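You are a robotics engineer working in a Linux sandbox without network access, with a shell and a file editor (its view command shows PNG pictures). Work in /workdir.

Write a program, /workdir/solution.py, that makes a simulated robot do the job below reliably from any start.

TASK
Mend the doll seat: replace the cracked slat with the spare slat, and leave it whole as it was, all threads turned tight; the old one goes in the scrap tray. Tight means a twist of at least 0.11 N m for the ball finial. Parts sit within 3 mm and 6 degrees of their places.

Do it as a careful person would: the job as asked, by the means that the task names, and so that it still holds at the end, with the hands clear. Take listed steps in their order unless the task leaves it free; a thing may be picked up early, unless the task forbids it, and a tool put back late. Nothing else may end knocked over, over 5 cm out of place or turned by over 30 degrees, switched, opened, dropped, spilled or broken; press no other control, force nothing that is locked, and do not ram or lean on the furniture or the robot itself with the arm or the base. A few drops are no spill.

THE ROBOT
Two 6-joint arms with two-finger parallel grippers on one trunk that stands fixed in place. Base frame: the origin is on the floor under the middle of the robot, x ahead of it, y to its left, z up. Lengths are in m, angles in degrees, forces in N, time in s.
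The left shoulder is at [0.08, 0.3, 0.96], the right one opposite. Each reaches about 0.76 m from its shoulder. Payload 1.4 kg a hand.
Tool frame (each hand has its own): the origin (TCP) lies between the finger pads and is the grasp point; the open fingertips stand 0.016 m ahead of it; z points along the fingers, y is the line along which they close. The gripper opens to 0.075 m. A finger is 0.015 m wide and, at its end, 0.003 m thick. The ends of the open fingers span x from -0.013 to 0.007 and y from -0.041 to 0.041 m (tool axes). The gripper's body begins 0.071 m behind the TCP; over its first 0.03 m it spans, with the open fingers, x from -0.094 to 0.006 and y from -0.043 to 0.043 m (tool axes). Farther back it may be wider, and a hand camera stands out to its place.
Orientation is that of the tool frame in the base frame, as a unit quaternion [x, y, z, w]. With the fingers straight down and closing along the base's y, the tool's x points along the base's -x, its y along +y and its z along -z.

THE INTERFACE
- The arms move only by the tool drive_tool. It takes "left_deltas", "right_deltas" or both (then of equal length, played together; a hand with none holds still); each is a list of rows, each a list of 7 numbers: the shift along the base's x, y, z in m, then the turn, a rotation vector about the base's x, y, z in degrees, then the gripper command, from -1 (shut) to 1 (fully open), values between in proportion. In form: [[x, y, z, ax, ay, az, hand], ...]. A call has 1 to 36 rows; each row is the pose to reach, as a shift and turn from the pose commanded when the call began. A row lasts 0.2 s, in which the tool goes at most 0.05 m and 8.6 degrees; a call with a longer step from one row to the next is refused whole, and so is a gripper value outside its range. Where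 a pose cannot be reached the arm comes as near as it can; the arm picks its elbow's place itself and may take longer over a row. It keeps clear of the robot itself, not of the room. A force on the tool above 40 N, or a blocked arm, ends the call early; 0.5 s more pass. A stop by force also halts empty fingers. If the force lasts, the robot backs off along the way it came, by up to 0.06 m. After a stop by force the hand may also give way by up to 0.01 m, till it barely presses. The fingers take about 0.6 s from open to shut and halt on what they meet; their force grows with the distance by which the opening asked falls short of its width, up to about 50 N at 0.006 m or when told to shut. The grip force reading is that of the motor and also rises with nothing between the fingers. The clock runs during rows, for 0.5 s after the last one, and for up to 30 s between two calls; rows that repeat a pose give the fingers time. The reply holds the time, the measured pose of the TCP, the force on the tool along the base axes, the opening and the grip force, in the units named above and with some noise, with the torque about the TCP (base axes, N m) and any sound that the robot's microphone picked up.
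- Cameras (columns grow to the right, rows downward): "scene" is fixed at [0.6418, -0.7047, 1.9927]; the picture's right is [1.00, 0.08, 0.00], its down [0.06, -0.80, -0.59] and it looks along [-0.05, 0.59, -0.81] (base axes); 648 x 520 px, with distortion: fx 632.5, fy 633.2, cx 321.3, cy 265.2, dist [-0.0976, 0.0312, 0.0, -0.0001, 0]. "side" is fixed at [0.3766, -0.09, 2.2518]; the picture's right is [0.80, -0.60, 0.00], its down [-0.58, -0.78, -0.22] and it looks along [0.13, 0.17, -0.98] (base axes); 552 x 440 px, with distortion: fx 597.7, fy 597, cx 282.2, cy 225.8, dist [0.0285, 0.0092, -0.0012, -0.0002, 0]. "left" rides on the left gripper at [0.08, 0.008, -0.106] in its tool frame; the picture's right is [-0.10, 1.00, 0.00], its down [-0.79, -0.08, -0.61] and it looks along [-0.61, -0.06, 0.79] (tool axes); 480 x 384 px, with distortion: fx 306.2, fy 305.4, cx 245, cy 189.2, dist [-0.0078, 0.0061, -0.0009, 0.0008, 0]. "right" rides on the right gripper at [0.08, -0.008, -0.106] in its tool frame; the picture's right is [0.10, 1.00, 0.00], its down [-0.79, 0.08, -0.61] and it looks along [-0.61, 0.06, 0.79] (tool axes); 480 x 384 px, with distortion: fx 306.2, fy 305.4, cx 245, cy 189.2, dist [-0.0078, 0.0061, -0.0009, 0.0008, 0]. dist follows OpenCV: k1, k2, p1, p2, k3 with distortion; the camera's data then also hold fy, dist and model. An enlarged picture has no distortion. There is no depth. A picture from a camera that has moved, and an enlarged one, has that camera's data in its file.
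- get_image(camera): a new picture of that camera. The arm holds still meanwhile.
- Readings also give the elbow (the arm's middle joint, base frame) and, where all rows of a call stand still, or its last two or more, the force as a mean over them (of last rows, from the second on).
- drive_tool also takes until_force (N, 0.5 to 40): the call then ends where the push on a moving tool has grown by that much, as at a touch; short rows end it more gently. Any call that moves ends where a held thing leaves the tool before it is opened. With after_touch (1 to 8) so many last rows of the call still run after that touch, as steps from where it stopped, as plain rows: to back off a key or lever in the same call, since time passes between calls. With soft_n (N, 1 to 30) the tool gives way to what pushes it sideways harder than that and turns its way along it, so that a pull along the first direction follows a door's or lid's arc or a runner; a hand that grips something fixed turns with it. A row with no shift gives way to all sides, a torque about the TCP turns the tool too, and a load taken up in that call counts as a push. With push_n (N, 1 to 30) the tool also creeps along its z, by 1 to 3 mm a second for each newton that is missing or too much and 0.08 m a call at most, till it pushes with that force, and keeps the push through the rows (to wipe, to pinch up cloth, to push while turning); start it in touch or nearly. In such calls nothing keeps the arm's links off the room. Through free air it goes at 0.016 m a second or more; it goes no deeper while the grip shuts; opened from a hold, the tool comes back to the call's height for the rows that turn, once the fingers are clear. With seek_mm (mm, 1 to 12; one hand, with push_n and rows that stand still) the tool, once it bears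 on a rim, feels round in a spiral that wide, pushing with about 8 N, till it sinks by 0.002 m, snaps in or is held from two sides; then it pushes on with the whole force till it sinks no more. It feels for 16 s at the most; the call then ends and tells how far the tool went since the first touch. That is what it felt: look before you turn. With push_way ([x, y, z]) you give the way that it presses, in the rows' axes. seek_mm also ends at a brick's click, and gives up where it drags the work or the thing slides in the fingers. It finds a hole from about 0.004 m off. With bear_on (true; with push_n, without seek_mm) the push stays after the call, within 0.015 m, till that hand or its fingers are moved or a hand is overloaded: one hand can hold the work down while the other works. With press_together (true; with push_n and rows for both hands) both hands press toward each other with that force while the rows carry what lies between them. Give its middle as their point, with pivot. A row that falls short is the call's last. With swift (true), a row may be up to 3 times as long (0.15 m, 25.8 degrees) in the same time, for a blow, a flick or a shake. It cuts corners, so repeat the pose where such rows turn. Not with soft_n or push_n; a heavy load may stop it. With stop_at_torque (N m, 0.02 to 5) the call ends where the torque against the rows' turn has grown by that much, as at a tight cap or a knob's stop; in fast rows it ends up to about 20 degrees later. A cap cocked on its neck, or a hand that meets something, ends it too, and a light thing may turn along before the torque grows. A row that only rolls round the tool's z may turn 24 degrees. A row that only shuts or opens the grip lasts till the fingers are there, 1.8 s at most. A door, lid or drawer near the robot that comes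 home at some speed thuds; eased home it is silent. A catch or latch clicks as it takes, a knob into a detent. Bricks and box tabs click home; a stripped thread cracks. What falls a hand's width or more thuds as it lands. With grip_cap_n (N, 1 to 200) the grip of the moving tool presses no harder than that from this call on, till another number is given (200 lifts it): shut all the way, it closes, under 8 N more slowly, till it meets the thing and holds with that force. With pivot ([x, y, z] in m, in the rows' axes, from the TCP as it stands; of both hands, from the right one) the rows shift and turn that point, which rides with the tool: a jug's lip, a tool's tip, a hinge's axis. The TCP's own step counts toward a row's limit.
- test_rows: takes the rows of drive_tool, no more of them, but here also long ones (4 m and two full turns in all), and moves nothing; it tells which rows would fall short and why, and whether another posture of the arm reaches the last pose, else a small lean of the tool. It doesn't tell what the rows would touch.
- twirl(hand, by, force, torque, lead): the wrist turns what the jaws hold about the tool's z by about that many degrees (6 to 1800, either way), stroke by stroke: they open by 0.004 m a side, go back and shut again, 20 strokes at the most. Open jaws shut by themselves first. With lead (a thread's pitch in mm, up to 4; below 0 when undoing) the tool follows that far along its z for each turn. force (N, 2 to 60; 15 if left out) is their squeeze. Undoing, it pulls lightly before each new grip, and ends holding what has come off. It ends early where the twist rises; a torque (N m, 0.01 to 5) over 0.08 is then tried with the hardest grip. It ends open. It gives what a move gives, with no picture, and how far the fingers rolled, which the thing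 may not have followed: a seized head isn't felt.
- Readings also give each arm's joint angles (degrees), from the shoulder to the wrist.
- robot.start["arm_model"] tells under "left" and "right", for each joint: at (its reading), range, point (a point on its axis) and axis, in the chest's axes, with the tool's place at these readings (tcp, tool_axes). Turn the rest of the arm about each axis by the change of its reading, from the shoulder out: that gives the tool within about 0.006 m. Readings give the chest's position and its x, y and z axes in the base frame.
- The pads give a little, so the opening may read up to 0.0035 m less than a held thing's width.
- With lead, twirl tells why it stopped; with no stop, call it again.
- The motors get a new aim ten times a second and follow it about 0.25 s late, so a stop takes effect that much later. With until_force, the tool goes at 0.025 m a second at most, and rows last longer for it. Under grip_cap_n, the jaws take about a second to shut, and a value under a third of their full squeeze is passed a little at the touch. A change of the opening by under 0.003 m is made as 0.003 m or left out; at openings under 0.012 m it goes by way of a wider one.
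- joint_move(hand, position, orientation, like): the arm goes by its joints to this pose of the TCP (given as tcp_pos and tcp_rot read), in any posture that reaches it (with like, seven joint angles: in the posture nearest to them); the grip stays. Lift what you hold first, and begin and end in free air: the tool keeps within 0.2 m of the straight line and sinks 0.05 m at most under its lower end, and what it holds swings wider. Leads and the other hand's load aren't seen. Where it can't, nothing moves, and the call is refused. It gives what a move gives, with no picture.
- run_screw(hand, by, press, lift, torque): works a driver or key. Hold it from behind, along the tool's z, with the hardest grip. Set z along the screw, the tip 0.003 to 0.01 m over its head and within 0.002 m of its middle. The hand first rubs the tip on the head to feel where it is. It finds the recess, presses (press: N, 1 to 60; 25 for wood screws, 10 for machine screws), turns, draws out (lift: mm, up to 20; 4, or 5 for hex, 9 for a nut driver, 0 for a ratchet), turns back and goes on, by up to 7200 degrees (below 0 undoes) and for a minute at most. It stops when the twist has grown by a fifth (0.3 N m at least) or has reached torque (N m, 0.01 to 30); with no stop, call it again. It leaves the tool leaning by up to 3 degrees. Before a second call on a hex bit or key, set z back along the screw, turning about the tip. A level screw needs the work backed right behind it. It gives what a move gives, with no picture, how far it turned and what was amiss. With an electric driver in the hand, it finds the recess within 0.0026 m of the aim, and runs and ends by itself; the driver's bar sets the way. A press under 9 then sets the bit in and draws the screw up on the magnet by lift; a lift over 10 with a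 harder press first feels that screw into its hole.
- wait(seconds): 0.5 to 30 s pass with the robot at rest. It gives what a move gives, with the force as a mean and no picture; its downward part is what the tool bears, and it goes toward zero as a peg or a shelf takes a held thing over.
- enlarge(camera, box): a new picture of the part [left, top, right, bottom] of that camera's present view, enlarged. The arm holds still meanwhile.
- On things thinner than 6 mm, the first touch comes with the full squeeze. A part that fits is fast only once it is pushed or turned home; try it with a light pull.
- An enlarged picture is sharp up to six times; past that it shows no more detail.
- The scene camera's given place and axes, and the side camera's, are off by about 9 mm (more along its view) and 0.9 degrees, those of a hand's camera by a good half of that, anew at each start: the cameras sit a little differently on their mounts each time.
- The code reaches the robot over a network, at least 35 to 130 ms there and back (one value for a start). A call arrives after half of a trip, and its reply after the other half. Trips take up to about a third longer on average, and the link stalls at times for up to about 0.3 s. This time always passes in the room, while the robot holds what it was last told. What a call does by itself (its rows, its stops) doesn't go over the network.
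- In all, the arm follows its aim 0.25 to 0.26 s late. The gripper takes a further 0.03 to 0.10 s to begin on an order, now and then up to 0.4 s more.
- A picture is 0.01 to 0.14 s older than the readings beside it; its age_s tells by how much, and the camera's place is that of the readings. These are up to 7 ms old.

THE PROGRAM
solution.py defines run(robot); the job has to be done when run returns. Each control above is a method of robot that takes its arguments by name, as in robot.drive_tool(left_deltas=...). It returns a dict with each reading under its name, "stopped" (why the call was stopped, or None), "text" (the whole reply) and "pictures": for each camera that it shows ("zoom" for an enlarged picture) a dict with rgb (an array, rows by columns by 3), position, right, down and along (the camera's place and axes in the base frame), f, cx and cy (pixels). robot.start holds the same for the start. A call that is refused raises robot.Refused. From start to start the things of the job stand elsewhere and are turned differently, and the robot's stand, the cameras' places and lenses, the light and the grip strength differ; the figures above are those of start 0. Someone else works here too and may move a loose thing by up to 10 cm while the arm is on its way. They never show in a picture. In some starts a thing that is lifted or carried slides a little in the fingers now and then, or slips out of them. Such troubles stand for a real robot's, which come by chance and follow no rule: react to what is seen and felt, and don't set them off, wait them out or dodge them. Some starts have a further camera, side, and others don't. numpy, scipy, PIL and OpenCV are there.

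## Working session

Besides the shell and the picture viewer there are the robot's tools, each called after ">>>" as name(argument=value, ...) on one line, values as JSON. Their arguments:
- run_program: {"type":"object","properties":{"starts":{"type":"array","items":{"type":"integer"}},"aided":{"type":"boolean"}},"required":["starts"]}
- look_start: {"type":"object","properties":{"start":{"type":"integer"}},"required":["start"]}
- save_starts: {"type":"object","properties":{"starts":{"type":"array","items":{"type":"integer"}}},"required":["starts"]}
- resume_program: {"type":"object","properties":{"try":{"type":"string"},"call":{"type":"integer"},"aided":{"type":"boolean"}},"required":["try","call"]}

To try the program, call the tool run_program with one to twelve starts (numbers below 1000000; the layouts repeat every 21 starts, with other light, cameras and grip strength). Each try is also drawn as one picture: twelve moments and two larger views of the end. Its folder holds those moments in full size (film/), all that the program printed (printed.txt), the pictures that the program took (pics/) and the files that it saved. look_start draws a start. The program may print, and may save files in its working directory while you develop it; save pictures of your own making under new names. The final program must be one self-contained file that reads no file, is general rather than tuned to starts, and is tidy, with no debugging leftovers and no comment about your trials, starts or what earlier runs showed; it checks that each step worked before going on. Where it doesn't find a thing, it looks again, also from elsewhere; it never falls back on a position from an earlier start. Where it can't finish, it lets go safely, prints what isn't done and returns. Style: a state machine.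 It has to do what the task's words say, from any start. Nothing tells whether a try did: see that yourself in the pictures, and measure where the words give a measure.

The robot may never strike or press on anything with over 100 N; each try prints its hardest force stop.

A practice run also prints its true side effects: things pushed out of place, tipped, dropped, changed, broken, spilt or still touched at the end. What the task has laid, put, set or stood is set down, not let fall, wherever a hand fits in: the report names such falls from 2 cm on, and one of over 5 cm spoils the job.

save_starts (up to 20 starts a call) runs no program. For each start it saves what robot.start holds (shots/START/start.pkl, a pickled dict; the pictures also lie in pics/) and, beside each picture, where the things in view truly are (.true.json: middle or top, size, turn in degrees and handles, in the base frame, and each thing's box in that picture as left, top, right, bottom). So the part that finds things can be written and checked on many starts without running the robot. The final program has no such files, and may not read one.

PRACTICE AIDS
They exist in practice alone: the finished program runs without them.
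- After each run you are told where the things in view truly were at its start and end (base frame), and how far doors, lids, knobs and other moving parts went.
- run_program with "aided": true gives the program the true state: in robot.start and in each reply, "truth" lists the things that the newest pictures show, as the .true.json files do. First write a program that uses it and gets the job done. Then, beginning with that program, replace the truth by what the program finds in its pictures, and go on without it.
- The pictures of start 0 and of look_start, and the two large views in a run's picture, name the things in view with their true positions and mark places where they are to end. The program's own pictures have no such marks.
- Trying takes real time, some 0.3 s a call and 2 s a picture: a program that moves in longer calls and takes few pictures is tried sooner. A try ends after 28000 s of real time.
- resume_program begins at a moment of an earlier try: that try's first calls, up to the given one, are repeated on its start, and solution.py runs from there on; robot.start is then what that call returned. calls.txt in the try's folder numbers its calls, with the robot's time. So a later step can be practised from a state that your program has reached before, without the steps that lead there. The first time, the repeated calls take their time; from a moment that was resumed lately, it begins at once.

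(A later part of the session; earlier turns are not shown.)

```bash
cd /workdir/dev && ls -la && wc -l *.py && cat mk.sh && cat p1_geom.py p2_shapes.py dims.py
```

```text
total 89632
drwxr-xr-x 2 agent agent     4096 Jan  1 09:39 .
drwxr-xr-x 9 agent agent     4096 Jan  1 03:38 ..
-rw-r--r-- 1 agent agent      167 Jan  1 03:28 base.py
-rw-r--r-- 1 agent agent 91164032 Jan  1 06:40 col.npy
-rw-r--r-- 1 agent agent      993 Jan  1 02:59 dbg.py
-rw-r--r-- 1 agent agent     3137 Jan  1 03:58 dimfit.py
-rw-r--r-- 1 agent agent     2470 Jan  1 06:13 dims.py
-rw-r--r-- 1 agent agent      990 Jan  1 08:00 ds.py
-rw-r--r-- 1 agent agent      822 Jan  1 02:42 e1.py
-rw-r--r-- 1 agent agent     1442 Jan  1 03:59 e10.py
-rw-r--r-- 1 agent agent      683 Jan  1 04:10 e11.py
-rw-r--r-- 1 agent agent     1204 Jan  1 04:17 e12.py
-rw-r--r-- 1 agent agent     1007 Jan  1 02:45 e2.py
-rw-r--r-- 1 agent agent      290 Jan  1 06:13 e20.py
-rw-r--r-- 1 agent agent     1679 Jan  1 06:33 e21.py
-rw-r--r-- 1 agent agent      975 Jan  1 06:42 e22.py
-rw-r--r-- 1 agent agent       21 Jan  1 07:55 e23.py
-rw-r--r-- 1 agent agent     1313 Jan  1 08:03 e24.py
-rw-r--r-- 1 agent agent     1600 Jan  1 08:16 e25.py
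-rw-r--r-- 1 agent agent       29 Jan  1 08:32 e26.py
-rw-r--r-- 1 agent agent      477 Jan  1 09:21 e27.py
-rw-r--r-- 1 agent agent      681 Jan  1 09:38 e28.py
-rw-r--r-- 1 agent agent      521 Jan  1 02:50 e3.py
-rw-r--r-- 1 agent agent     1856 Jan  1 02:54 e4.py
-rw-r--r-- 1 agent agent      951 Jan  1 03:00 e5.py
-rw-r--r-- 1 agent agent     2487 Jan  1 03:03 e6.py
-rw-r--r-- 1 agent agent      281 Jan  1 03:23 e7.py
-rw-r--r-- 1 agent agent     2205 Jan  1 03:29 e8.py
-rw-r--r-- 1 agent agent      255 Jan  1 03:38 e9.py
-rw-r--r-- 1 agent agent      886 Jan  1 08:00 fake.py
-rw-r--r-- 1 agent agent     2018 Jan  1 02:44 kin.py
-rwxr-xr-x 1 agent agent      429 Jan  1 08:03 mk.sh
-rw-r--r-- 1 agent agent      836 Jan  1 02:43 mont.py
-rw-r--r-- 1 agent agent     4792 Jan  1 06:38 mounts.pkl
-rw-r--r-- 1 agent agent    12554 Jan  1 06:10 old_p3.py
-rw-r--r-- 1 agent agent    12154 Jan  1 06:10 old_p4.py
-rw-r--r-- 1 agent agent    14031 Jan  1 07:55 old_p6.py
-rw-r--r-- 1 agent agent     1784 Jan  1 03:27 ortho.py
-rw-r--r-- 1 agent agent     2305 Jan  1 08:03 p1_geom.py
-rw-r--r-- 1 agent agent     3365 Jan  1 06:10 p2_shapes.py
-rw-r--r-- 1 agent agent    16329 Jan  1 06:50 p3_vision.py
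-rw-r--r-- 1 agent agent    16883 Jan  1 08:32 p4_arm.py
-rw-r--r-- 1 agent agent    11041 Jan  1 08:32 p5_scene.py
-rw-r--r-- 1 agent agent    21672 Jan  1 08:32 p6_work.py
-rw-r--r-- 1 agent agent     6512 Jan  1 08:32 p7_job.py
-rw-r--r-- 1 agent agent     1126 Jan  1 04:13 plot.py
-rw-r--r-- 1 agent agent     1300 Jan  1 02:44 reach.py
-rw-r--r-- 1 agent agent   204272 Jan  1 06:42 ref.pkl
-rw-r--r-- 1 agent agent      557 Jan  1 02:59 t1.py
-rw-r--r-- 1 agent agent      990 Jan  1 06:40 t10.py
-rw-r--r-- 1 agent agent     1172 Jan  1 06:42 t11.py
-rw-r--r-- 1 agent agent      770 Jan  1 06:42 t12.py
-rw-r--r-- 1 agent agent      734 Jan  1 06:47 t13.py
-rw-r--r-- 1 agent agent     1132 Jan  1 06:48 t14.py
-rw-r--r-- 1 agent agent      663 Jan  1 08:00 t15.py
-rw-r--r-- 1 agent agent      638 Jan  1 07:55 t16.py
-rw-r--r-- 1 agent agent      189 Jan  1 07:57 t17.py
-rw-r--r-- 1 agent agent      792 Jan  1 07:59 t18.py
-rw-r--r-- 1 agent agent      932 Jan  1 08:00 t19.py
-rw-r--r-- 1 agent agent      414 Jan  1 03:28 t2.py
-rw-r--r-- 1 agent agent      801 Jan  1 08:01 t20.py
-rw-r--r-- 1 agent agent     1017 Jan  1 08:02 t21.py
-rw-r--r-- 1 agent agent      910 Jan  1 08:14 t22.py
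-rw-r--r-- 1 agent agent      885 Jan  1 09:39 t23.py
-rw-r--r-- 1 agent agent     1134 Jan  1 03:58 t3.py
-rw-r--r-- 1 agent agent      645 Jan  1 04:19 t4.py
-rw-r--r-- 1 agent agent      463 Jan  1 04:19 t5.py
-rw-r--r-- 1 agent agent      575 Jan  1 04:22 t6.py
-rw-r--r-- 1 agent agent      935 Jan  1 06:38 t7.py
-rw-r--r-- 1 agent agent     1024 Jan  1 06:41 t8.py
-rw-r--r-- 1 agent agent     1222 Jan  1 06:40 t9.py
-rw-r--r-- 1 agent agent     1605 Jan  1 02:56 tips.py
-rw-r--r-- 1 agent agent     2138 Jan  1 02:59 vt.py
-rw-r--r-- 1 agent agent     3448 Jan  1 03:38 x1.py
-rw-r--r-- 1 agent agent     1030 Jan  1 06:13 x2.py
-rw-r--r-- 1 agent agent     2811 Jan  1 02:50 xarm.py
-rw-r--r-- 1 agent agent     4386 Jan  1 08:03 xdev.py
-rw-r--r-- 1 agent agent     3129 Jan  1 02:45 xlib.py
     4 base.py
    14 dbg.py
    52 dimfit.py
    33 dims.py
    16 ds.py
    21 e1.py
    22 e10.py
    11 e11.py
    19 e12.py
    17 e2.py
     6 e20.py
    25 e21.py
    16 e22.py
     1 e23.py
    19 e24.py
    22 e25.py
     1 e26.py
     9 e27.py
    13 e28.py
    13 e3.py
    39 e4.py
    17 e5.py
    35 e6.py
     5 e7.py
    36 e8.py
     4 e9.py
    16 fake.py
    41 kin.py
    15 mont.py
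   244 old_p3.py
   267 old_p4.py
   289 old_p6.py
    26 ortho.py
    88 p1_geom.py
    75 p2_shapes.py
   313 p3_vision.py
   355 p4_arm.py
   227 p5_scene.py
   436 p6_work.py
   145 p7_job.py
    15 plot.py
    20 reach.py
    11 t1.py
    16 t10.py
    19 t11.py
    11 t12.py
     7 t13.py
    20 t14.py
     9 t15.py
     9 t16.py
     6 t17.py
    14 t18.py
    15 t19.py
     9 t2.py
    15 t20.py
    17 t21.py
    14 t22.py
    12 t23.py
    21 t3.py
    12 t4.py
     7 t5.py
    11 t6.py
    16 t7.py
    16 t8.py
    17 t9.py
    31 tips.py
    33 vt.py
    54 x1.py
    15 x2.py
    57 xarm.py
    71 xdev.py
    55 xlib.py
  3662 total
#!/bin/bash
# ./mk.sh files... ; CP=run:start:call embeds a checkpoint
cd /workdir/dev; cat p1_geom.py p2_shapes.py dims.py p3_vision.py p4_arm.py p5_scene.py p6_work.py p7_job.py dbg.py xdev.py "$@" > ../solution.py
if [ -n "$CP" ]; then IFS=: read r s n <<<"$CP"; echo "CP_N=$n;CP='$(base64 -w0 ../runs/${r}_start$s/cp_$n.pkl)'" >> ../solution.py; else echo "CP=None" >> ../solution.py; fi
python3 -m py_compile ../solution.py
from collections import namedtuple
from functools import partial

import cv2
import numpy as np
from scipy.ndimage import median_filter
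from scipy.optimize import least_squares
from scipy.spatial import ConvexHull
from scipy.spatial.transform import Rotation

MM = 1e-3
DEG = np.pi / 180
TABLE = 0.72


# ---------------------------------------------------------------- poses (4 x 4 matrices)

def rotation(vector):
    angle = np.linalg.norm(vector)
    if angle < 1e-12:
        return np.eye(3)
    x, y, z = np.asarray(vector) / angle
    k = np.array([[0, -z, y], [z, 0, -x], [-y, x, 0]])
    return np.eye(3) + np.sin(angle) * k + (1 - np.cos(angle)) * k @ k


def rotation_vector(matrix):
    return Rotation.from_matrix(matrix).as_rotvec()


def pose(position=(0, 0, 0), matrix=None):
    result = np.eye(4)
    result[:3, 3] = position
    if matrix is not None:
        result[:3, :3] = matrix
    return result


def shift(x=0.0, y=0.0, z=0.0):
    return pose((x, y, z))


def turn(x=0.0, y=0.0, z=0.0):
    """A pure turn by this rotation vector, in degrees."""
    return pose(matrix=rotation(np.array([x, y, z]) * DEG))


def inverse(frame):
    return pose(-frame[:3, 3] @ frame[:3, :3], frame[:3, :3].T)


def carry(frame, points):
    return np.asarray(points, float) @ frame[:3, :3].T + frame[:3, 3]


def gap(frame, goal):
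    """Shift and turn (outer axes) that lead from frame to goal."""
    return np.r_[goal[:3, 3] - frame[:3, 3], rotation_vector(goal[:3, :3] @ frame[:3, :3].T)]


def moved(frame, step):
    return pose(frame[:3, 3] + step[:3], rotation(step[3:]) @ frame[:3, :3])


def heading(frame):
    return np.arctan2(frame[1, 0], frame[0, 0]) / DEG


def tilt(frame):
    return np.arccos(np.clip(frame[2, 2], -1, 1)) / DEG


def wrap(degrees, period=360):
    return (degrees + period / 2) % period - period / 2


def on_table(x, y, yaw=0.0):
    return shift(x, y, TABLE) @ turn(z=yaw)


def fingers_down(yaw=0.0, pitch=0.0):
    """Tool axes: fingers down, camera looking along yaw, fingers swung that way by pitch."""
    return turn(z=yaw) @ turn(y=180 - pitch)


def spread(x, y, z, about_x, about_y, about_z):
    """Standard deviations of a pose, from mm and degrees."""
    return np.array([x * MM, y * MM, z * MM, about_x * DEG, about_y * DEG, about_z * DEG])


# ---------------------------------------------------------------- shapes (sizes in mm)

UNKNOWN, GREEN, WOOD, IVORY, STEEL, RED, HAND = range(7)


class Solid:
    """A convex piece of one material."""

    def __init__(self, points, material):
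        self.material = material
        points = np.asarray(points, float) * MM
        hull = ConvexHull(points)
        self.points = points[hull.vertices]
        first = np.unique(hull.equations.round(6), axis=0, return_index=True)[1]
        self.planes = hull.equations[first]
        self.centre = (points.min(0) + points.max(0)) / 2
        self.radius = np.linalg.norm(points - self.centre, axis=1).max()
        normal = hull.equations[:, :3]
        edges = []
        for face, others in enumerate(hull.neighbors):
            for corner, other in enumerate(others):
                if other > face and normal[face] @ normal[other] < 0.99999:
                    ends = np.delete(hull.simplices[face], corner)
                    edges.append([points[ends[0]], points[ends[1]], normal[face], normal[other]])
        self.edges = np.array(edges)
        along = [np.linspace(a, b, int(np.linalg.norm(b - a) / 0.008) + 2)[1:-1] for a, b in self.edges[:, :2]]
        self.rim = np.concatenate([self.points] + along)

    def distance(self, points):
        """At least how far outside each point lies; below zero inside."""
        return (points @ self.planes[:, :3].T + self.planes[:, 3]).max(-1)

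    def hit(self, origin, rays):
        """Distance along each unit ray (inf where it misses) and the normal there."""
        reach = np.full(len(rays), np.inf)
        normals = np.zeros((len(rays), 3))
        to_centre = self.centre - origin
        near = np.nonzero(to_centre @ to_centre - (rays @ to_centre) ** 2 < self.radius ** 2)[0]
        if len(near):
            slope = rays[near] @ self.planes[:, :3].T
            slope[np.abs(slope) < 1e-12] = 1e-12
            cross = -(self.planes[:, :3] @ origin + self.planes[:, 3]) / slope
            entries = np.where(slope < 0, cross, -np.inf)
            entry = entries.max(1)
            inside = (entry > 0) & (entry < np.where(slope > 0, cross, np.inf).min(1))
            reach[near[inside]] = entry[inside]
            normals[near[inside]] = self.planes[entries.argmax(1)[inside], :3]
        return reach, normals


def block(xs, ys, zs, material, bevel=0.0):
    """A box; bevel is cut off all its edges."""
    points = []
    for full in range(3):
        ranges = [sorted(ends) for ends in (xs, ys, zs)]
        ranges = [(a, b) if i == full else (a + bevel, b - bevel) for i, (a, b) in enumerate(ranges)]
        points += [(x, y, z) for x in ranges[0] for y in ranges[1] for z in ranges[2]]
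    return Solid(np.unique(points, axis=0), material)


def plate(outline, half_thickness, material):
    """A convex outline in x and z, drawn out along y."""
    return Solid([(x, y, z) for x, z in outline for y in (-half_thickness, half_thickness)], material)


def turned(profile, material, x=0.0, y=0.0, sides=24):
    """A convex profile of (radius, z) spun about the upright through x, y."""
    angles = np.arange(sides) * 2 * np.pi / sides
    grow = 2 / (1 + np.cos(np.pi / sides))
    return Solid([(x + grow * r * np.cos(a), y + grow * r * np.sin(a), z) for r, z in profile for a in angles],
                 material)

#DIMS
D=dict(sx=82,sy0=-131,sy1=13,sz0=52,sz1=64,sb=1.0,px0=66,px1=80,py=10.9,pz=166,pb=0.0,lx=58.1,ly=4.6,stud=2.5,
 rx=84,ry=11,rz=14,rc=2,cx=41.5,cy=4,cz=33,
 tx=65.5,tx0=57.7,ty=4,tz=34,a0=24.4,a1=29.5,b0=8.7,b1=8.7,sy=4,
 br=11.9,bz=19.1,cr=7.9,cz1=4.4,nr=6,
 stx=110,sty=140,stz=9,rlx=72,rl0=4.6,rl1=12.5,rlz=21,pitch=60)
def shapes(D):
    g=type('o',(),D)
    frame=[block((-g.sx,g.sx),(g.sy0,g.sy1),(g.sz0,g.sz1),WOOD,g.sb)]
    for s in(-1,1):
        frame+=[block((s*g.px0,s*g.px1),(-g.py,g.py),(g.sz1-2,g.pz),GREEN,g.pb),block((s*g.lx,s*g.px1),(-g.py,g.py),(0,g.sz0+2),GREEN,g.pb),
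          turned([(g.stud,g.pz-1),(g.stud,189)],STEEL,s*72,0,12)]
        frame+=[block((s*g.lx,s*g.px0),(t*g.ly,t*g.py),(g.sz1-2,g.pz),GREEN) for t in(-1,1)]
    rail=[Solid([(s*x,t*y,z) for s in(-1,1) for t in(-1,1) for x,y in((g.rx,g.ry-g.rc),(g.rx-g.rc,g.ry)) for z in(0,g.rz)],GREEN),
      plate([(x*g.cx,g.rz+(g.cz-g.rz)*(1-x*x)) for x in np.linspace(-1,1,13)],g.cy,GREEN)]
    slat=[block((s*g.tx0,s*g.tx),(-g.ty,g.ty),(0,g.tz),GREEN) for s in(-1,1)]
    xs=np.linspace(-1,1,7)
        slat.append(plate([(x*g.tx0,lo+(hi-lo)*(1-x*x)) for x in(a,b) for lo,hi in((g.a0,g.a1),(g.b0,g.b1))],g.sy,GREEN))
    fin=[turned([(g.br*1.004*np.sin(a),g.bz-g.br*1.004*np.cos(a)) for a in np.linspace(.3,np.pi-.1,12)],IVORY),
      turned([(g.cr,0),(g.cr,g.cz1),(g.nr,g.cz1+1.5)],IVORY),turned([(g.nr,g.cz1),(g.nr,10)],IVORY)]
    stand=[block((-g.stx,g.stx),(-g.sty,g.sty),(0,g.stz),WOOD)]
    for k in(-1.5,-.5,.5,1.5):
        stand+=[block((-g.rlx,g.rlx),(k*g.pitch+s*g.rl0,k*g.pitch+s*g.rl1),(g.stz-1,g.rlz),WOOD) for s in(-1,1)]
    return dict(frame=frame,rail=rail,slat=slat,fin=fin,stand=stand)
def finger(s):
    lv=lambda z,x0,x1,t:[(x,s*y,z) for x in(x0,x1) for y in(-0.3,t)]
    return [Solid(lv(16.5,-6,7,3.5)+lv(-8,-19,7,8),HAND),Solid(lv(-8,-19,7,8)+lv(-72,-62,8,25),HAND)]
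FINGERS={s:finger(s) for s in(-1,1)}
PALM=[block((-94,9),(-45,45),(-110,-64),HAND)]
WRIST=[block((9,70),(-20,20),(-130,-113),HAND),block((70,106),(-27,27),(-136,-97),HAND),turned([(32,-110),(32,-135)],HAND,-44,0,8),turned([(62,-135),(62,-215)],HAND,-44,0,8)]
TRUNK=[block((-100,140),(-450,450),(840,920),HAND)]
TRAY=[block((-100,100),(-75,75),(0,4),RED)]+[block((s*97,s*100),(-75,75),(0,35),RED) for s in(-1,1)]+[block((-100,100),(s*72,s*75),(0,35),RED) for s in(-1,1)]
_S=shapes(D);FRAME,RAIL,SLAT,FINIAL,STAND=[_S[k] for k in('frame','rail','slat','fin','stand')]
```

```bash
cd /workdir/dev && cat p3_vision.py
```

```text
# ---------------------------------------------------------------- pictures and pose fitting

class Body:
    """A frame, with or without a shape, whose pose in its parent is known up to sigma."""

    def __init__(self, local, shape=(), parent=None, sigma=None):
        self.shape = shape
        self.place(local, parent, sigma)

    def place(self, local, parent=None, sigma=None):
        self.local, self.expected, self.parent, self.sigma = local, local, parent, sigma

    @property
    def world(self):
        return self.local if self.parent is None else self.parent.world @ self.local

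    def lineage(self):
        return [self] + (self.parent.lineage() if self.parent else [])


def clearance(movers, obstacles, least=0.04):
    """The narrowest gap between two sets of bodies, if it is under least."""
    for mover in movers:
        for obstacle in obstacles:
            there = inverse(obstacle.world) @ mover.world
            back = inverse(there)
            for one in mover.shape:
                centre = carry(there, one.centre)
                for other in obstacle.shape:
                    if other.distance(centre) < one.radius + least:
                        least = min(least, other.distance(carry(there, one.rim)).min(),
                                    one.distance(carry(back, other.rim)).min())
    return least


def ramp(values, low, high):
    return np.clip((values - low) / (high - low), 0, 1)


def chroma(rgb):
    logs = np.log(rgb + 8)
    return np.stack([logs[..., 1] - logs[..., 0], logs[..., 1] - logs[..., 2]], -1)


class View:
    """One picture without its distortion, its material maps and the camera that took it."""

    def __init__(self, picture, camera, neutral=None, screens=()):
        self.camera, self.screens = camera, list(screens)
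        self.focal = np.array([picture["f"], picture.get("fy", picture["f"])])
        self.middle = np.array([picture["cx"], picture["cy"]]) - 0.5
        self.rgb = np.asarray(picture["rgb"], np.float32)
        self.size = np.array(self.rgb.shape[1::-1])
        if "dist" in picture:
            matrix = np.diag([*self.focal, 1.0])
            matrix[:2, 2] = self.middle
            maps = cv2.initUndistortRectifyMap(matrix, np.array(picture["dist"], float), None, matrix,
                                               tuple(self.size), cv2.CV_32FC1)
            self.rgb = cv2.remap(self.rgb, *maps, cv2.INTER_CUBIC, borderMode=cv2.BORDER_REPLICATE).clip(0, 255)
        smooth = cv2.GaussianBlur(self.rgb, (0, 0), 0.9)
        colour = chroma(smooth)
        self.neutral = self.table_colour(smooth, colour) if neutral is None else neutral
        cool, yellow = np.moveaxis(colour - self.neutral, -1, 0)
        green, lit = cool + 0.55 * yellow, ramp(smooth[..., 1], 10, 20)
        self.maps = {GREEN: ramp(green, 0.10, 0.15) * ramp(yellow, 0.04, 0.11) * ramp(smooth[..., 0], 245, 230) * lit,
                     RED: ramp(green, -0.2, -0.32) * lit}
        plain = 1 - np.maximum(self.maps[GREEN], self.maps[RED])
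        self.maps[WOOD] = plain * ramp(yellow, 0.07, 0.13) * ramp(green, -0.13, -0.07) * lit
        self.maps[IVORY] = plain * np.maximum(ramp(yellow, 0.33, 0.26), ramp(green, 0.05, 0.02)) * lit
        self.maps[STEEL] = plain

    @staticmethod
    def table_colour(rgb, colour):
        """The commonest chroma among the fairly bright, greyish pixels."""
        grey = (rgb.max(2) < 245) & (rgb[..., 1] > 0.6 * np.percentile(rgb[..., 1], 70))
        grey &= (np.abs(colour[..., 0] + 0.07) < 0.13) & (np.abs(colour[..., 1] - 0.08) < 0.16)
        if grey.sum() < 100:
            return np.array([-0.07, 0.08])
        samples = colour[grey][::5]
        mode = np.median(samples, 0)
        for _ in range(5):
            weights = np.exp(-((samples - mode) ** 2).sum(1) / (2 * 0.025 ** 2)) + 1e-9
            mode = weights @ samples / weights.sum()
        return mode

    def project(self, points):
        local = carry(inverse(self.camera.world), points)
        return local[..., :2] / np.maximum(local[..., 2:], 1e-3) * self.focal + self.middle

    def rays(self, pixels):
        local = np.c_[(np.atleast_2d(pixels) - self.middle) / self.focal, np.ones(len(np.atleast_2d(pixels)))]
        return local / np.linalg.norm(local, axis=1, keepdims=True) @ self.camera.world[:3, :3].T

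    def contains(self, pixels, border=0):
        return ((pixels >= border) & (pixels <= self.size - 1 - border)).all(-1)

    def box(self, point, zoom):
        """The part of the picture round this point that is to be enlarged."""
        half = self.size / 2 / zoom
        middle = np.clip(self.project(point), half, self.size - half)
        return [*(middle - half), *(middle + half)]

    def cast(self, bodies, pixels):
        """Distance, material and normal of what these pixels should show."""
        rays = self.rays(pixels)
        reach, material, normal = np.full(len(rays), np.inf), np.zeros(len(rays), int), np.zeros((len(rays), 3))
        for body in list(bodies) + self.screens:
            frame = body.world
            origin, local = carry(inverse(frame), self.camera.world[:3, 3]), rays @ frame[:3, :3]
            for solid in body.shape:
                distance, face = solid.hit(origin, local)
                nearer = distance < reach
                reach[nearer], material[nearer] = distance[nearer], solid.material
                normal[nearer] = face[nearer] @ frame[:3, :3].T
        return reach, material, normal


def read_image(image, pixels):
    return cv2.remap(image, pixels.astype(np.float32), None, cv2.INTER_LINEAR, borderMode=cv2.BORDER_REPLICATE)


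class Outline:
    """Points on those edges of one body that a view should show, and where it does show them."""

    SPACING = 5.0
    STEP = 0.5

    def __init__(self, view, body, bodies, creases):
        self.view, self.body = view, body
        frame, eye = body.world, view.camera.world[:3, 3]
        edges = np.concatenate([solid.edges for solid in body.shape])
        sight = carry(inverse(frame), eye) - edges[:, 0]
        facing = np.einsum("ij,ikj->ik", sight, edges[:, 2:]) > 0
        sharp = np.einsum("ij,ij->i", edges[:, 2], edges[:, 3]) < 0.6
        depth = carry(inverse(view.camera.world) @ frame, edges[:, :2])[..., 2]
        edges = edges[((facing.sum(1) == 1) | (facing.all(1) & sharp)) & (depth.min(1) > 0.02)]
        ends = view.project(carry(frame, edges[:, :2]))
        lengths = np.linalg.norm(ends[:, 1] - ends[:, 0], axis=1) + 1e-9
        walked = np.cumsum(lengths)
        marks = np.arange(self.SPACING / 2, lengths.sum(), self.SPACING)
        index = np.searchsorted(walked, marks)
        part = 1 - (walked[index] - marks) / lengths[index]
        points = edges[index, 0] + part[:, None] * (edges[index, 1] - edges[index, 0])
        pixels = view.project(carry(frame, points))
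        keep = view.contains(pixels, 4)
        index, points, pixels = index[keep], points[keep], pixels[keep]
        self.count = 0
        if not len(points):
            return
        along = (ends[index, 1] - ends[index, 0]) / lengths[index, None]
        across = along[:, ::-1] * [-1, 1]
        sides = np.concatenate([pixels + k * across for k in (-0.2, 0.2, -2.0, 2.0, -4.0, 4.0)])
        reach, material, normal = view.cast(bodies, sides)
        reach, material, normal = reach.reshape(6, -1), material.reshape(6, -1), normal.reshape(6, -1, 3)
        distance = np.linalg.norm(carry(frame, points) - eye, axis=1)
        keep = (np.abs(reach[:2].min(0) - distance) < 1.5 * MM + 2 * distance / view.focal[0])
        keep &= (material != HAND).all(0) & (material[2] == material[0]) & (material[3] == material[1])
        border = material[0] != material[1]
        bend = np.einsum("ij,ij->i", normal[2], normal[3]) < 0.8
        even = np.einsum("kij,kij->ki", normal[:2], normal[2:4]).min(0) > 0.9
        keep &= border | (creases & bend & even)
        self.points, self.pixels, self.across = points[keep], pixels[keep], across[keep]
        self.materials, self.border, self.count = material[:2, keep], border[keep], int(keep.sum())

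    def search(self, reach):
        """Score every place within reach pixels across each edge point."""
        view, pad = self.view, int(2 / self.STEP)
        places = np.arange(-np.ceil(reach) - 2, np.ceil(reach) + 2 + self.STEP / 2, self.STEP)
        line = self.pixels[:, None] + places[:, None] * self.across[:, None]
        along = (self.across[:, ::-1] * [-1, 1])[:, None]

        def profile(image):
            return sum(read_image(image, line + k * along) for k in (-1.6, 0, 1.6)) / 3

        rgb = profile(view.rgb)
        change = (rgb[:, pad + 1:1 - pad] - rgb[:, pad - 1:-1 - pad]) + 0.5 * (
            rgb[:, pad + 2:2 - pad] - rgb[:, pad - 2:-2 - pad])
        level = (rgb[:, :-2 * pad] + rgb[:, 2 * pad:]).mean(2) / 2 + 15
        grey = change.mean(2, keepdims=True)
        contrast = np.sqrt(grey[..., 0] ** 2 + 2 * ((change - grey) ** 2).mean(2))
        left, right = contrast[:, :-2], contrast[:, 2:]
        centre = contrast[:, 1:-1]
        peak = (centre >= left) & (centre > right)
        nudge = np.where(peak, (left - right) / (2 * np.minimum(left + right - 2 * centre, -1e-6)), 0)
        self.places = places[pad + 1:-pad - 1] + nudge * self.STEP
        strength = centre / level[:, 1:-1]
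        fit = np.ones_like(strength)
        maps = {material: profile(view.maps[material]) for material in set(self.materials.ravel()) - {UNKNOWN}}
        for side, part in enumerate((slice(1, -2 * pad - 1), slice(2 * pad + 1, -1))):
            mine, other = self.materials[side], self.materials[1 - side]
            for material, shown in maps.items():
                fit[mine == material] *= 0.04 + 0.96 * shown[mine == material][:, part]
                if material in (GREEN, WOOD, RED):
                    rows = (mine == UNKNOWN) & (other == material)
                    fit[rows] *= 1 - 0.96 * shown[rows][:, part]
        self.scores = peak * fit * strength ** 2 / (strength ** 2 + 0.1 ** 2) * view.contains(line[:, pad + 1:-pad - 1], 1)

    def pull(self, blur):
        """How far each point is from the edge it most likely belongs to, and how sure that is."""
        now = ((self.view.project(carry(self.body.world, self.points)) - self.pixels) * self.across).sum(1)
        misses = self.places - now[:, None]
        weights = self.scores * np.exp(-0.5 * (misses / blur) ** 2)
        total = weights.sum(1)
        return (weights * misses).sum(1) / (total + 1e-9), total / (total + 0.15)

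    def slopes(self, free):
        """Change of each point's place across its edge with each free pose."""
        camera = self.view.camera.world
        world = carry(self.body.world, self.points)
        local = carry(inverse(camera), world)
        scaled = self.across * self.view.focal / local[:, 2:]
        push = np.c_[scaled, -(scaled * local[:, :2]).sum(1) / local[:, 2]] @ camera[:3, :3].T
        result = np.zeros((self.count, 6 * len(free)))
        for sign, chain in ((1, self.body.lineage()), (-1, self.view.camera.lineage())):
            for body in chain:
                if body in free:
                    frame, at = body.world, 6 * free.index(body)
                    result[:, at:at + 3] += sign * push @ frame[:3, :3]
                    result[:, at + 3:at + 6] += sign * np.cross(world - frame[:3, 3], push) @ frame[:3, :3]
        return result


class Fit:
    """Moves every body and camera that has a sigma until the modelled edges lie on the pictured ones."""

    def __init__(self, views, bodies, blur=8.0):
        self.views, self.bodies = views, bodies
        chains = [b for start in list(bodies) + [v.camera for v in views] for b in start.lineage()]
        self.free = [b for b in dict.fromkeys(chains) if b.sigma is not None]
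        while blur > 1.0:
            self.round(blur)
            blur *= 0.55
        self.round(0.8)

    def round(self, blur):
        outlines = [Outline(view, body, self.bodies, blur < 1.7) for view in self.views for body in self.bodies]
        self.outlines = [outline for outline in outlines if outline.count]
        for outline in self.outlines:
            outline.search(2.5 * blur + 1)
        for share in (1.0, 0.85, 0.7, 0.7):
            self.step(blur * share)

    def step(self, blur):
        trust = np.concatenate([body.sigma ** -2.0 for body in self.free])
        drift = np.concatenate([gap(np.eye(4), inverse(body.expected) @ body.local) for body in self.free])
        matrix, vector = np.diag(trust), -trust * drift
        for outline in self.outlines:
            miss, sure = outline.pull(blur)
            slopes = outline.slopes(self.free)
            weights = sure * np.where(outline.border, 1.0, 0.5) / (0.5 + blur) ** 2
            matrix += slopes.T @ (slopes * weights[:, None])
            vector += slopes.T @ (weights * miss)
        self.covariance = np.linalg.inv(matrix)
        for body, change in zip(self.free, (self.covariance @ vector).reshape(-1, 6)):
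            body.local = body.local @ moved(np.eye(4), change)

    def support(self, *bodies):
        """How many of these bodies' expected border points lie on an edge, and how many are expected."""
        found = [outline.pull(1.0)[1][outline.border] > 0.5 for outline in self.outlines if outline.body in bodies]
        found = np.concatenate(found) if found else np.zeros(0)
        return int(found.sum()), len(found)

    def score(self, bodies=None):
        """Edge points found, less those missed; creases count half."""
        return sum(((outline.pull(1.0)[1] - 0.4) * np.where(outline.border, 1.0, 0.5)).sum()
                   for outline in self.outlines if bodies is None or outline.body in bodies)


CELL = 0.008
AREA = np.stack(np.meshgrid(np.arange(-0.05, 1.05, CELL), np.arange(-0.6, 0.95, CELL), indexing="ij"), -1)


def marks(root, bodies):
    """Points spread through the coloured solids of a group, in its root's frame, by material and height."""
    found = {}
    for body in bodies:
        for solid in body.shape:
            if solid.material in (GREEN, WOOD, RED):
                ranges = zip(solid.points.min(0), solid.points.max(0))
                axes = [np.linspace(a, b, 2 * int((b - a) / 0.018 + 1) + 1)[1::2] for a, b in ranges]
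                points = np.stack(np.meshgrid(*axes), -1).reshape(-1, 3)
                frame = pose(root.world[:3, 3] * [0, 0, 1], root.world[:3, :3]) @ inverse(root.world) @ body.world
                for point in carry(frame, points[solid.distance(points) < 2 * MM]):
                    found.setdefault((solid.material, round(point[2] / 0.015) * 0.015), []).append(point[:2])
    return found


def guesses(view, root, bodies, others, count):
    """The likeliest poses of a group that keeps its height and its way up, judged by its colours alone."""
    pixels = np.stack(np.meshgrid(*[np.arange(0, size, 4) for size in view.size]), -1)
    known = view.cast(others, pixels.reshape(-1, 2))[1].reshape(pixels.shape[:2])
    coloured = np.maximum(view.maps[GREEN], view.maps[WOOD])
    pad, (rows, columns) = 24, AREA.shape[:2]
    turns = np.arange(0, 360, 10)
    scores = np.zeros((len(turns), rows, columns), np.float32)
    for (material, height), points in marks(root, bodies).items():
        hidden = cv2.dilate(np.isin(known, (material, HAND)).astype(np.float32), np.ones((3, 3)))
        hidden = cv2.resize(hidden, tuple(view.size))
        image = (1.6 * view.maps[material] + 0.4 * coloured * (material != RED) - 1) * (1 - hidden)
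        at = view.project(np.dstack([AREA, np.full((rows, columns), height)]))
        layer = np.pad(read_image(cv2.blur(image, (5, 5)), at) * view.contains(at), pad)
        for score, angle in zip(scores, turns):
            for i, j in np.round(np.array(points) @ turn(z=angle)[:2, :2].T / CELL).astype(int) + pad:
                score += layer[i:i + rows, j:j + columns]
    found = []
    for _ in range(count):
        k, i, j = np.unravel_index(scores.argmax(), scores.shape)
        frame = shift(*AREA[i, j], root.world[2, 3]) @ turn(z=turns[k]) @ pose(matrix=root.world[:3, :3])
        found.append((float(scores[k, i, j]), frame))
        scores[np.arange(k - 2, k + 3) % len(turns), max(i - 4, 0):i + 5, max(j - 4, 0):j + 5] = -np.inf
    return found
```

```bash
cd /workdir/dev && cat p4_arm.py
```

```text
# ---------------------------------------------------------------- the arms

JOINTS = [0, 1, 3, 4, 5, 6]
STIFFNESS = np.array([80.0, 80.0, 80.0, 10.0, 10.0, 10.0])
PLAY = np.array([0.2, 0.03, 0.08, 0.0, 0.13, 0.06]) * DEG
FULL_OPENING = 0.075
FINGERTIP = np.array([0.0062, 0.0015, 0.0155])


class Trouble(Exception):
    """A step did not work out."""


class Chain:
    """An arm's kinematics, from the model that the robot gives."""

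    def __init__(self, start, side):
        model, chest = start["arm_model"][side], np.array(start["chest position"])
        self.zero = np.radians(model["at"])[JOINTS]
        self.limits = np.radians(model["range"])[JOINTS]
        self.points = np.array(model["point"])[JOINTS] + chest
        axes = np.array(model["axis"])[JOINTS]
        self.axes = axes / np.linalg.norm(axes, axis=1, keepdims=True)
        self.tip = pose(np.array(model["tcp"]) + chest,
                        Rotation.from_matrix(np.array(model["tool_axes"]).T).as_matrix())

    def forward(self, angles):
        """The tool's pose and its Jacobian."""
        frame, axes, points = np.eye(4), [], []
        for axis, point, angle in zip(self.axes, self.points, angles - self.zero):
            axes.append(frame[:3, :3] @ axis)
            points.append(carry(frame, point))
            spin = rotation(axis * angle)
            frame = frame @ pose(point - spin @ point, spin)
        frame = frame @ self.tip
        return frame, np.vstack([np.cross(axes, frame[:3, 3] - np.array(points)).T, np.transpose(axes)])

    def solve(self, goal, seed=None):
        """Joint angles for a tool pose, or None."""
        if seed is None:
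            seed = self.zero.copy()
            out = goal[:3, 3] - self.points[0]
            swing = np.arctan2(out[1], out[0])
            seed[0] = swing * self.axes[0, 2]
            seed[5] = wrap(heading(goal) + 180 - swing / DEG) * DEG * np.sign(self.axes[5, 2])
        angles = seed.copy()
        for _ in range(30):
            frame, jacobian = self.forward(angles)
            miss = gap(frame, goal)
            if np.linalg.norm(miss) < 1e-6:
                return angles
            step = np.linalg.solve(jacobian.T @ jacobian + 1e-6 * np.eye(6), jacobian.T @ miss)
            angles = angles + step * min(1, 0.4 / np.abs(step).max())
        return None

    def room(self, angles):
        """Degrees left to the nearest joint limit."""
        if angles is None:
            return -90.0
        return np.minimum(angles - self.limits[:, 0], self.limits[:, 1] - angles).min() / DEG


class Link:
    """The robot and its latest readings."""

    def __init__(self, robot):
        self.robot, self.readings = robot, robot.start

    def call(self, name, **arguments):
        reply = getattr(self.robot, name)(**arguments)
        if "left_tcp_pos" in reply:
            self.readings = reply
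        return reply

    def picture(self, camera, box=None):
        if box is None:
            return self.robot.get_image(camera=camera)["pictures"][camera]
        return self.robot.enlarge(camera=camera, box=[int(round(v)) for v in box])["pictures"]["zoom"]


class Arm:
    """Moves one hand by its true pose: allows for the joints' friction and for what its camera saw of their error."""

    def __init__(self, link, side):
        self.link, self.side = link, side
        self.chain = Chain(link.robot.start, side)
        self.error, self.offset, self.slack = np.zeros(6), np.zeros(3), np.zeros(6)
        tie = np.block([[np.eye(6), np.zeros((6, 3))], [-self.chain.forward(self.chain.zero)[1][:3], np.eye(3)]])
        self.likely_errors = tie * np.r_[np.array([1, 1, 1.5, 3, 2.5, 2.5]) * DEG, np.full(3, 6 * MM)]
        self.doubt = self.likely_errors @ self.likely_errors.T
        self.seen_at = self.motors()
        self.lag = np.array([[0.5, 1.15, 0.85, 1.15, 1.0, 0.85], [-0.5, -1.7, -1.2, -1.1, -1.0, -0.85]]) * DEG
        self.aim = self.motors()
        self.grip = 1.0
        picture = link.robot.start["pictures"][side]
        self.mount = inverse(self.chain.forward(self.aim)[0]) @ camera_pose(picture)
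        self.neutral = None
        self.body = Body(self.tool)
        self.kick = np.full((2, 6), 1.3)

    def reading(self, name):
        return self.link.readings[f"{self.side}_{name}"]

    @property
    def opening(self):
        return self.reading("opening")

    def motors(self):
        """The motors' angles, refined by the finer reading of the tool's pose."""
        angles = np.radians(self.reading("joint angles"))[JOINTS]
        frame, jacobian = self.chain.forward(angles)
        read = pose(self.reading("tcp_pos"), Rotation.from_quat(self.reading("tcp_rot")).as_matrix())
        trust = np.repeat([1 / 1e-4, 1 / 6e-4], 3)
        system = np.vstack([jacobian * trust[:, None], np.eye(6) / 5e-4])
        return angles + np.linalg.lstsq(system, np.r_[gap(frame, read) * trust, np.zeros(6)], rcond=None)[0]

    def joints(self):
        return self.motors() + self.slack

    def forward(self, angles):
        """The tool's true pose and its Jacobian."""
        frame, jacobian = self.chain.forward(angles + self.error)
        return shift(*self.offset) @ frame, jacobian

    @property
    def tool(self):
        return self.forward(self.joints())[0]

    def believe(self, tool, angles):
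        """Take this as the tool's true pose at these angles, and share the surprise out among the arm's errors."""
        travel = min(1.0, np.abs(angles - self.seen_at).max() / (30 * DEG)) + 0.02
        self.doubt += travel * np.diag(np.r_[np.full(6, 0.25 * DEG), np.full(3, 2.5 * MM)] ** 2)
        self.seen_at = angles
        for _ in range(3):
            frame, jacobian = self.forward(angles)
            effect = np.c_[jacobian, np.eye(6, 3)]
            gain = self.doubt @ effect.T @ np.linalg.inv(effect @ self.doubt @ effect.T + 1e-9 * np.eye(6))
            change = gain @ gap(frame, tool)
            self.error, self.offset = self.error + change[:6], self.offset + change[6:]
        self.doubt -= gain @ effect @ self.doubt

    def uncertainty(self):
        """How far off the tool may be before a look."""
        return spread(4, 4, 4, 1, 1, 1) + np.repeat([0, np.sqrt(np.trace(self.doubt[3:6, 3:6]) / 3)], 3)

    def angles_for(self, tool, seed=None):
        angles = self.chain.solve(shift(*-self.offset) @ tool, None if seed is None else seed + self.error)
        return None if angles is None else angles - self.error

    def room(self, tool):
        return self.chain.room(self.angles_for(tool))

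    def send(self, aims, **options):
        """Play a list of motor aims, split into rows and calls that the robot accepts."""
        aims = [np.clip(aim, self.chain.limits[:, 0] + 0.2 * DEG, self.chain.limits[:, 1] - 0.2 * DEG) for aim in aims]
        rows, last = [], self.aim
        for aim in aims:
            step = gap(self.chain.forward(last)[0], self.chain.forward(aim)[0])
            count = int(max(np.linalg.norm(step[:3]) / 0.04, np.linalg.norm(step[3:]) / (7.8 * DEG))) + 1
            rows += [last + (aim - last) * (i + 1) / count for i in range(count)]
            last = aim
        while rows:
            batch, rows = rows[:36], rows[36:]
            begin = self.chain.forward(self.aim)[0]
            steps = [gap(begin, self.chain.forward(aim)[0]) for aim in batch]
            deltas = [[*map(float, step[:3]), *map(float, step[3:] / DEG), float(self.grip)] for step in steps]
            reply = self.link.call("drive_tool", **{f"{self.side}_deltas": deltas}, **options)
            self.aim = batch[-1]
            stopped = reply["stopped"] or next((reply[key] for key in reply if "out of reach" in key), None)
            if stopped:
                self.anchor()
                return stopped
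        return None

    def anchor(self):
        """After a call that ended early, make the commanded pose a known one again."""
        self.aim = self.motors()
        frame = self.chain.forward(self.aim)[0]
        try:
            self.link.call("joint_move", hand=self.side, position=frame[:3, 3].tolist(),
                           orientation=Rotation.from_matrix(frame[:3, :3]).as_quat().tolist(),
                           like=list(self.reading("joint angles")))
        except self.link.robot.Refused:
            pass

    def follow(self, path, rest=1, **options):
        """Take the motors through these angles, each aimed ahead by its friction."""
        last, ahead = self.joints(), self.aim - self.joints()
        way, run, aims = np.zeros(6), np.zeros(6), []
        mark = last.copy()
        for index, angles in enumerate(path):
            coming = path[min(index + 2, len(path) - 1)] - mark
            now = np.where(np.abs(coming) > 0.12 * DEG, np.sign(coming), way)
            run = np.where(now == way, run, 0) + np.abs(angles - last)
            way = now
            mark = np.where(way * (angles - mark) > 0, angles, mark)
            ahead = np.where(way > 0, self.lag[0] + PLAY, np.where(way < 0, self.lag[1] - PLAY, ahead))
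            if not aims and np.abs(last + ahead - self.aim).max() > 0.5 * DEG:
                aims.append(0.2 * self.aim + 0.8 * (last + ahead))
            aims.append(np.where(way == 0, self.aim, angles + ahead))
            last = angles
        stopped = self.send(aims + aims[-1:] * rest, **options)
        self.slack = np.where(way == 0, self.slack, -way * PLAY)
        if not stopped:
            seen = self.aim - self.motors()
            for row, sign in enumerate((1, -1)):
                usable = (way == sign) & (run > 0.6 * DEG) & (np.abs(seen - self.lag[row]) < 1.5 * DEG)
                self.lag[row, usable] += 0.35 * (seen - self.lag[row])[usable]
        return stopped

    def bear(self, path, press, ease):
        """Go on from the first of these angles through the others while pressing down; ease takes the press off again."""
        middle, half = self.lag.mean(0), (self.lag[0] - self.lag[1]) / 2
        aims = []
        for angles, motion in zip(path, np.gradient(path, axis=0)):
            load = -press * self.chain.forward(angles)[1][2] / STIFFNESS
            way = np.clip(motion / (0.05 * DEG) + np.clip(load / half, -1, 1), -1, 1)
            aims.append(angles + middle + way * half + load)
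        stopped = self.send(aims + aims[-1:] + [path[-1] + middle] * ease)
        if stopped:
            raise Trouble(f"the {self.side} arm was stopped: {stopped}")

    def plan(self, goals, speed, angles=None, turn_speed=38.0):
        """Motor angles, one set for each row, along straight lines through these tool poses."""
        angles, path = self.joints() if angles is None else angles, []
        frame = self.forward(angles)[0]
        for goal in goals:
            step = gap(frame, goal)
            seconds = max(np.linalg.norm(step[:3]) / speed, np.linalg.norm(step[3:]) / DEG / turn_speed)
            count = max(1, int(np.ceil(seconds / 0.2)))
            parts = list(np.arange(1, count + 1) / count)
            if count > 2 and goal is goals[-1]:
                parts.insert(-1, 1 - 0.3 / count)
            for part in parts:
                angles = self.angles_for(moved(frame, step * part), angles)
                if self.chain.room(angles) < -1.0:
                    raise Trouble(f"the {self.side} arm cannot reach {moved(frame, step * part)[:3, 3].round(3)}")
                path.append(angles)
            frame = goal
        return path

    def go(self, path, **options):
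        stopped = self.follow(path, **options)
        if stopped:
            raise Trouble(f"the {self.side} arm was stopped: {stopped}")

    def move(self, *goals, speed=0.1, **options):
        self.go(self.plan(goals, speed), **options)

    def nudge(self, change):
        """Step the motors by a fraction of their friction's width, with pulses of one row."""
        goal, middle, half = self.motors() + change, self.lag.mean(0), (self.lag[0] - self.lag[1]) / 2
        for _ in range(6):
            before = self.motors()
            left = np.where(change != 0, goal - before, 0)
            active = np.abs(left) > 0.035 * DEG
            if not active.any():
                break
            which = (left[active] < 0).astype(int), np.nonzero(active)[0]
            pulse = np.zeros(6)
            pulse[active] = (np.sign(left) * half)[active] * (self.kick[which] + 1.6 * np.sqrt(np.abs(left[active]) / DEG))
            self.send([before + middle + pulse, before + middle])
            share = (self.motors() - before)[active] / left[active]
            self.kick[which] = np.clip(self.kick[which] + 0.2 * np.clip(0.8 - share, -1.5, 1), 0.5, 3.2)

    def sink(self, depth):
        """Lower the tool by the shoulder alone, so that no other joint breaks loose."""
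        angles = self.motors()
        change = -depth / self.chain.forward(angles)[1][2, 1]
        aims = np.tile(angles + self.lag.mean(0), (5, 1))
        aims[:, 1] = angles[1] + self.lag[int(change < 0), 1] + change * np.array([0, 0.35, 0.7, 1, 1])
        self.send(aims)

    def relax(self):
        """Stop pressing on whatever the hand bears against."""
        self.send([self.motors() + self.lag.mean(0)] * 2)

    def permits(self, tools):
        """Whether the robot would let the hand go through these poses, with room for the joints' lag."""
        begin = self.chain.forward(self.aim)[0]
        solved = [self.angles_for(tool) for tool in tools]
        if min(map(self.chain.room, solved)) < 2:
            return False
        steps = [gap(begin, shift(-0.005, 0, -0.008) @ self.chain.forward(angles)[0]) for angles in solved]
        deltas = [[*map(float, step[:3]), *map(float, step[3:] / DEG), float(self.grip)] for step in steps]
        return "fall short" not in self.link.call("test_rows", **{f"{self.side}_deltas": deltas})["text"]

    def set_opening(self, width, **options):
        self.grip = float(np.clip(2 * width / FULL_OPENING - 1, -1, 1))
        self.send([self.aim] * 2, **options)

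    def close(self, force):
        self.grip = -1.0
        self.send([self.aim] * 3, grip_cap_n=float(force))
        return self.opening

    def shoot(self, box=None):
        return Shot(self, self.joints(), self.opening, self.link.picture(self.side, box))

    def calibrate(self, shots):
        """Find where the camera sits on the hand from the two open fingertips; tells whether both were clear."""
        views = [shot.view(Body(np.eye(4))) for shot in shots]
        brightest = np.max([view.rgb for view in views], axis=(0, 3))
        half, rays = np.mean([shot.opening for shot in shots]) / 2 + FINGERTIP[1], []
        for side in (-1, 1):
            tip = find_tip(brightest, views[0].project([FINGERTIP[0], side * half, FINGERTIP[2]]))
            if tip is None:
                return False
            rays.append(views[0].rays(tip)[0])
        reach = np.linalg.lstsq(np.c_[-rays[0], rays[1]], [0, 2 * half, 0], rcond=None)[0]
        place = FINGERTIP * [1, 0, 1] - (reach[0] * rays[0] + reach[1] * rays[1]) / 2
        if np.linalg.norm(place - self.mount[:3, 3]) > 0.02:
            return False
        self.mount[:3, 3], self.neutral = place, np.median([view.neutral for view in views], axis=0)
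        return True


class Shot(namedtuple("Shot", "arm angles opening picture")):
    """A picture from a hand's camera and how the arm stood."""

    def tool(self):
        return Body(self.arm.forward(self.angles)[0], sigma=self.arm.uncertainty())

    def view(self, tool):
        """The picture, hung on a body that stands for the tool."""
        screens = hand_pieces(tool, self.opening) + [Body(np.eye(4), TRUNK)]
        return View(self.picture, Body(self.arm.mount, parent=tool), self.arm.neutral, screens)


def hand_pieces(tool, opening):
    fingers = [Body(shift(y=side * opening / 2), FINGERS[side], tool) for side in (-1, 1)]
    return fingers + [Body(np.eye(4), PALM, tool)]


def camera_pose(picture):
    axes = np.c_[picture["right"], picture["down"], picture["along"]]
    return pose(picture["position"], Rotation.from_matrix(axes).as_matrix())


def find_tip(brightness, near, reach=36):
    """The top of the dark finger that enters a window of the picture from below."""
    u, v = np.round(near).astype(int) - reach
    window = cv2.resize(brightness[v:v + 2 * reach, u:u + 2 * reach], None, fx=4, fy=4, interpolation=cv2.INTER_CUBIC)
    dark, bright = np.percentile(window[-20:], 8), np.median(window[:60])
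    labels = cv2.connectedComponents((window < (dark + bright) / 2).astype(np.uint8))[1]
    counts = np.bincount(labels[-1])[1:]
    if bright < 1.5 * dark or not counts.any():
        return None
    rows, columns = np.nonzero(labels == counts.argmax() + 1)
    top = rows.min()
    if top < 8:
        return None
    return np.array([(columns[rows < top + 5].mean() + 0.5) / 4 - 0.5 + u, top / 4 - 0.5 + v])
```

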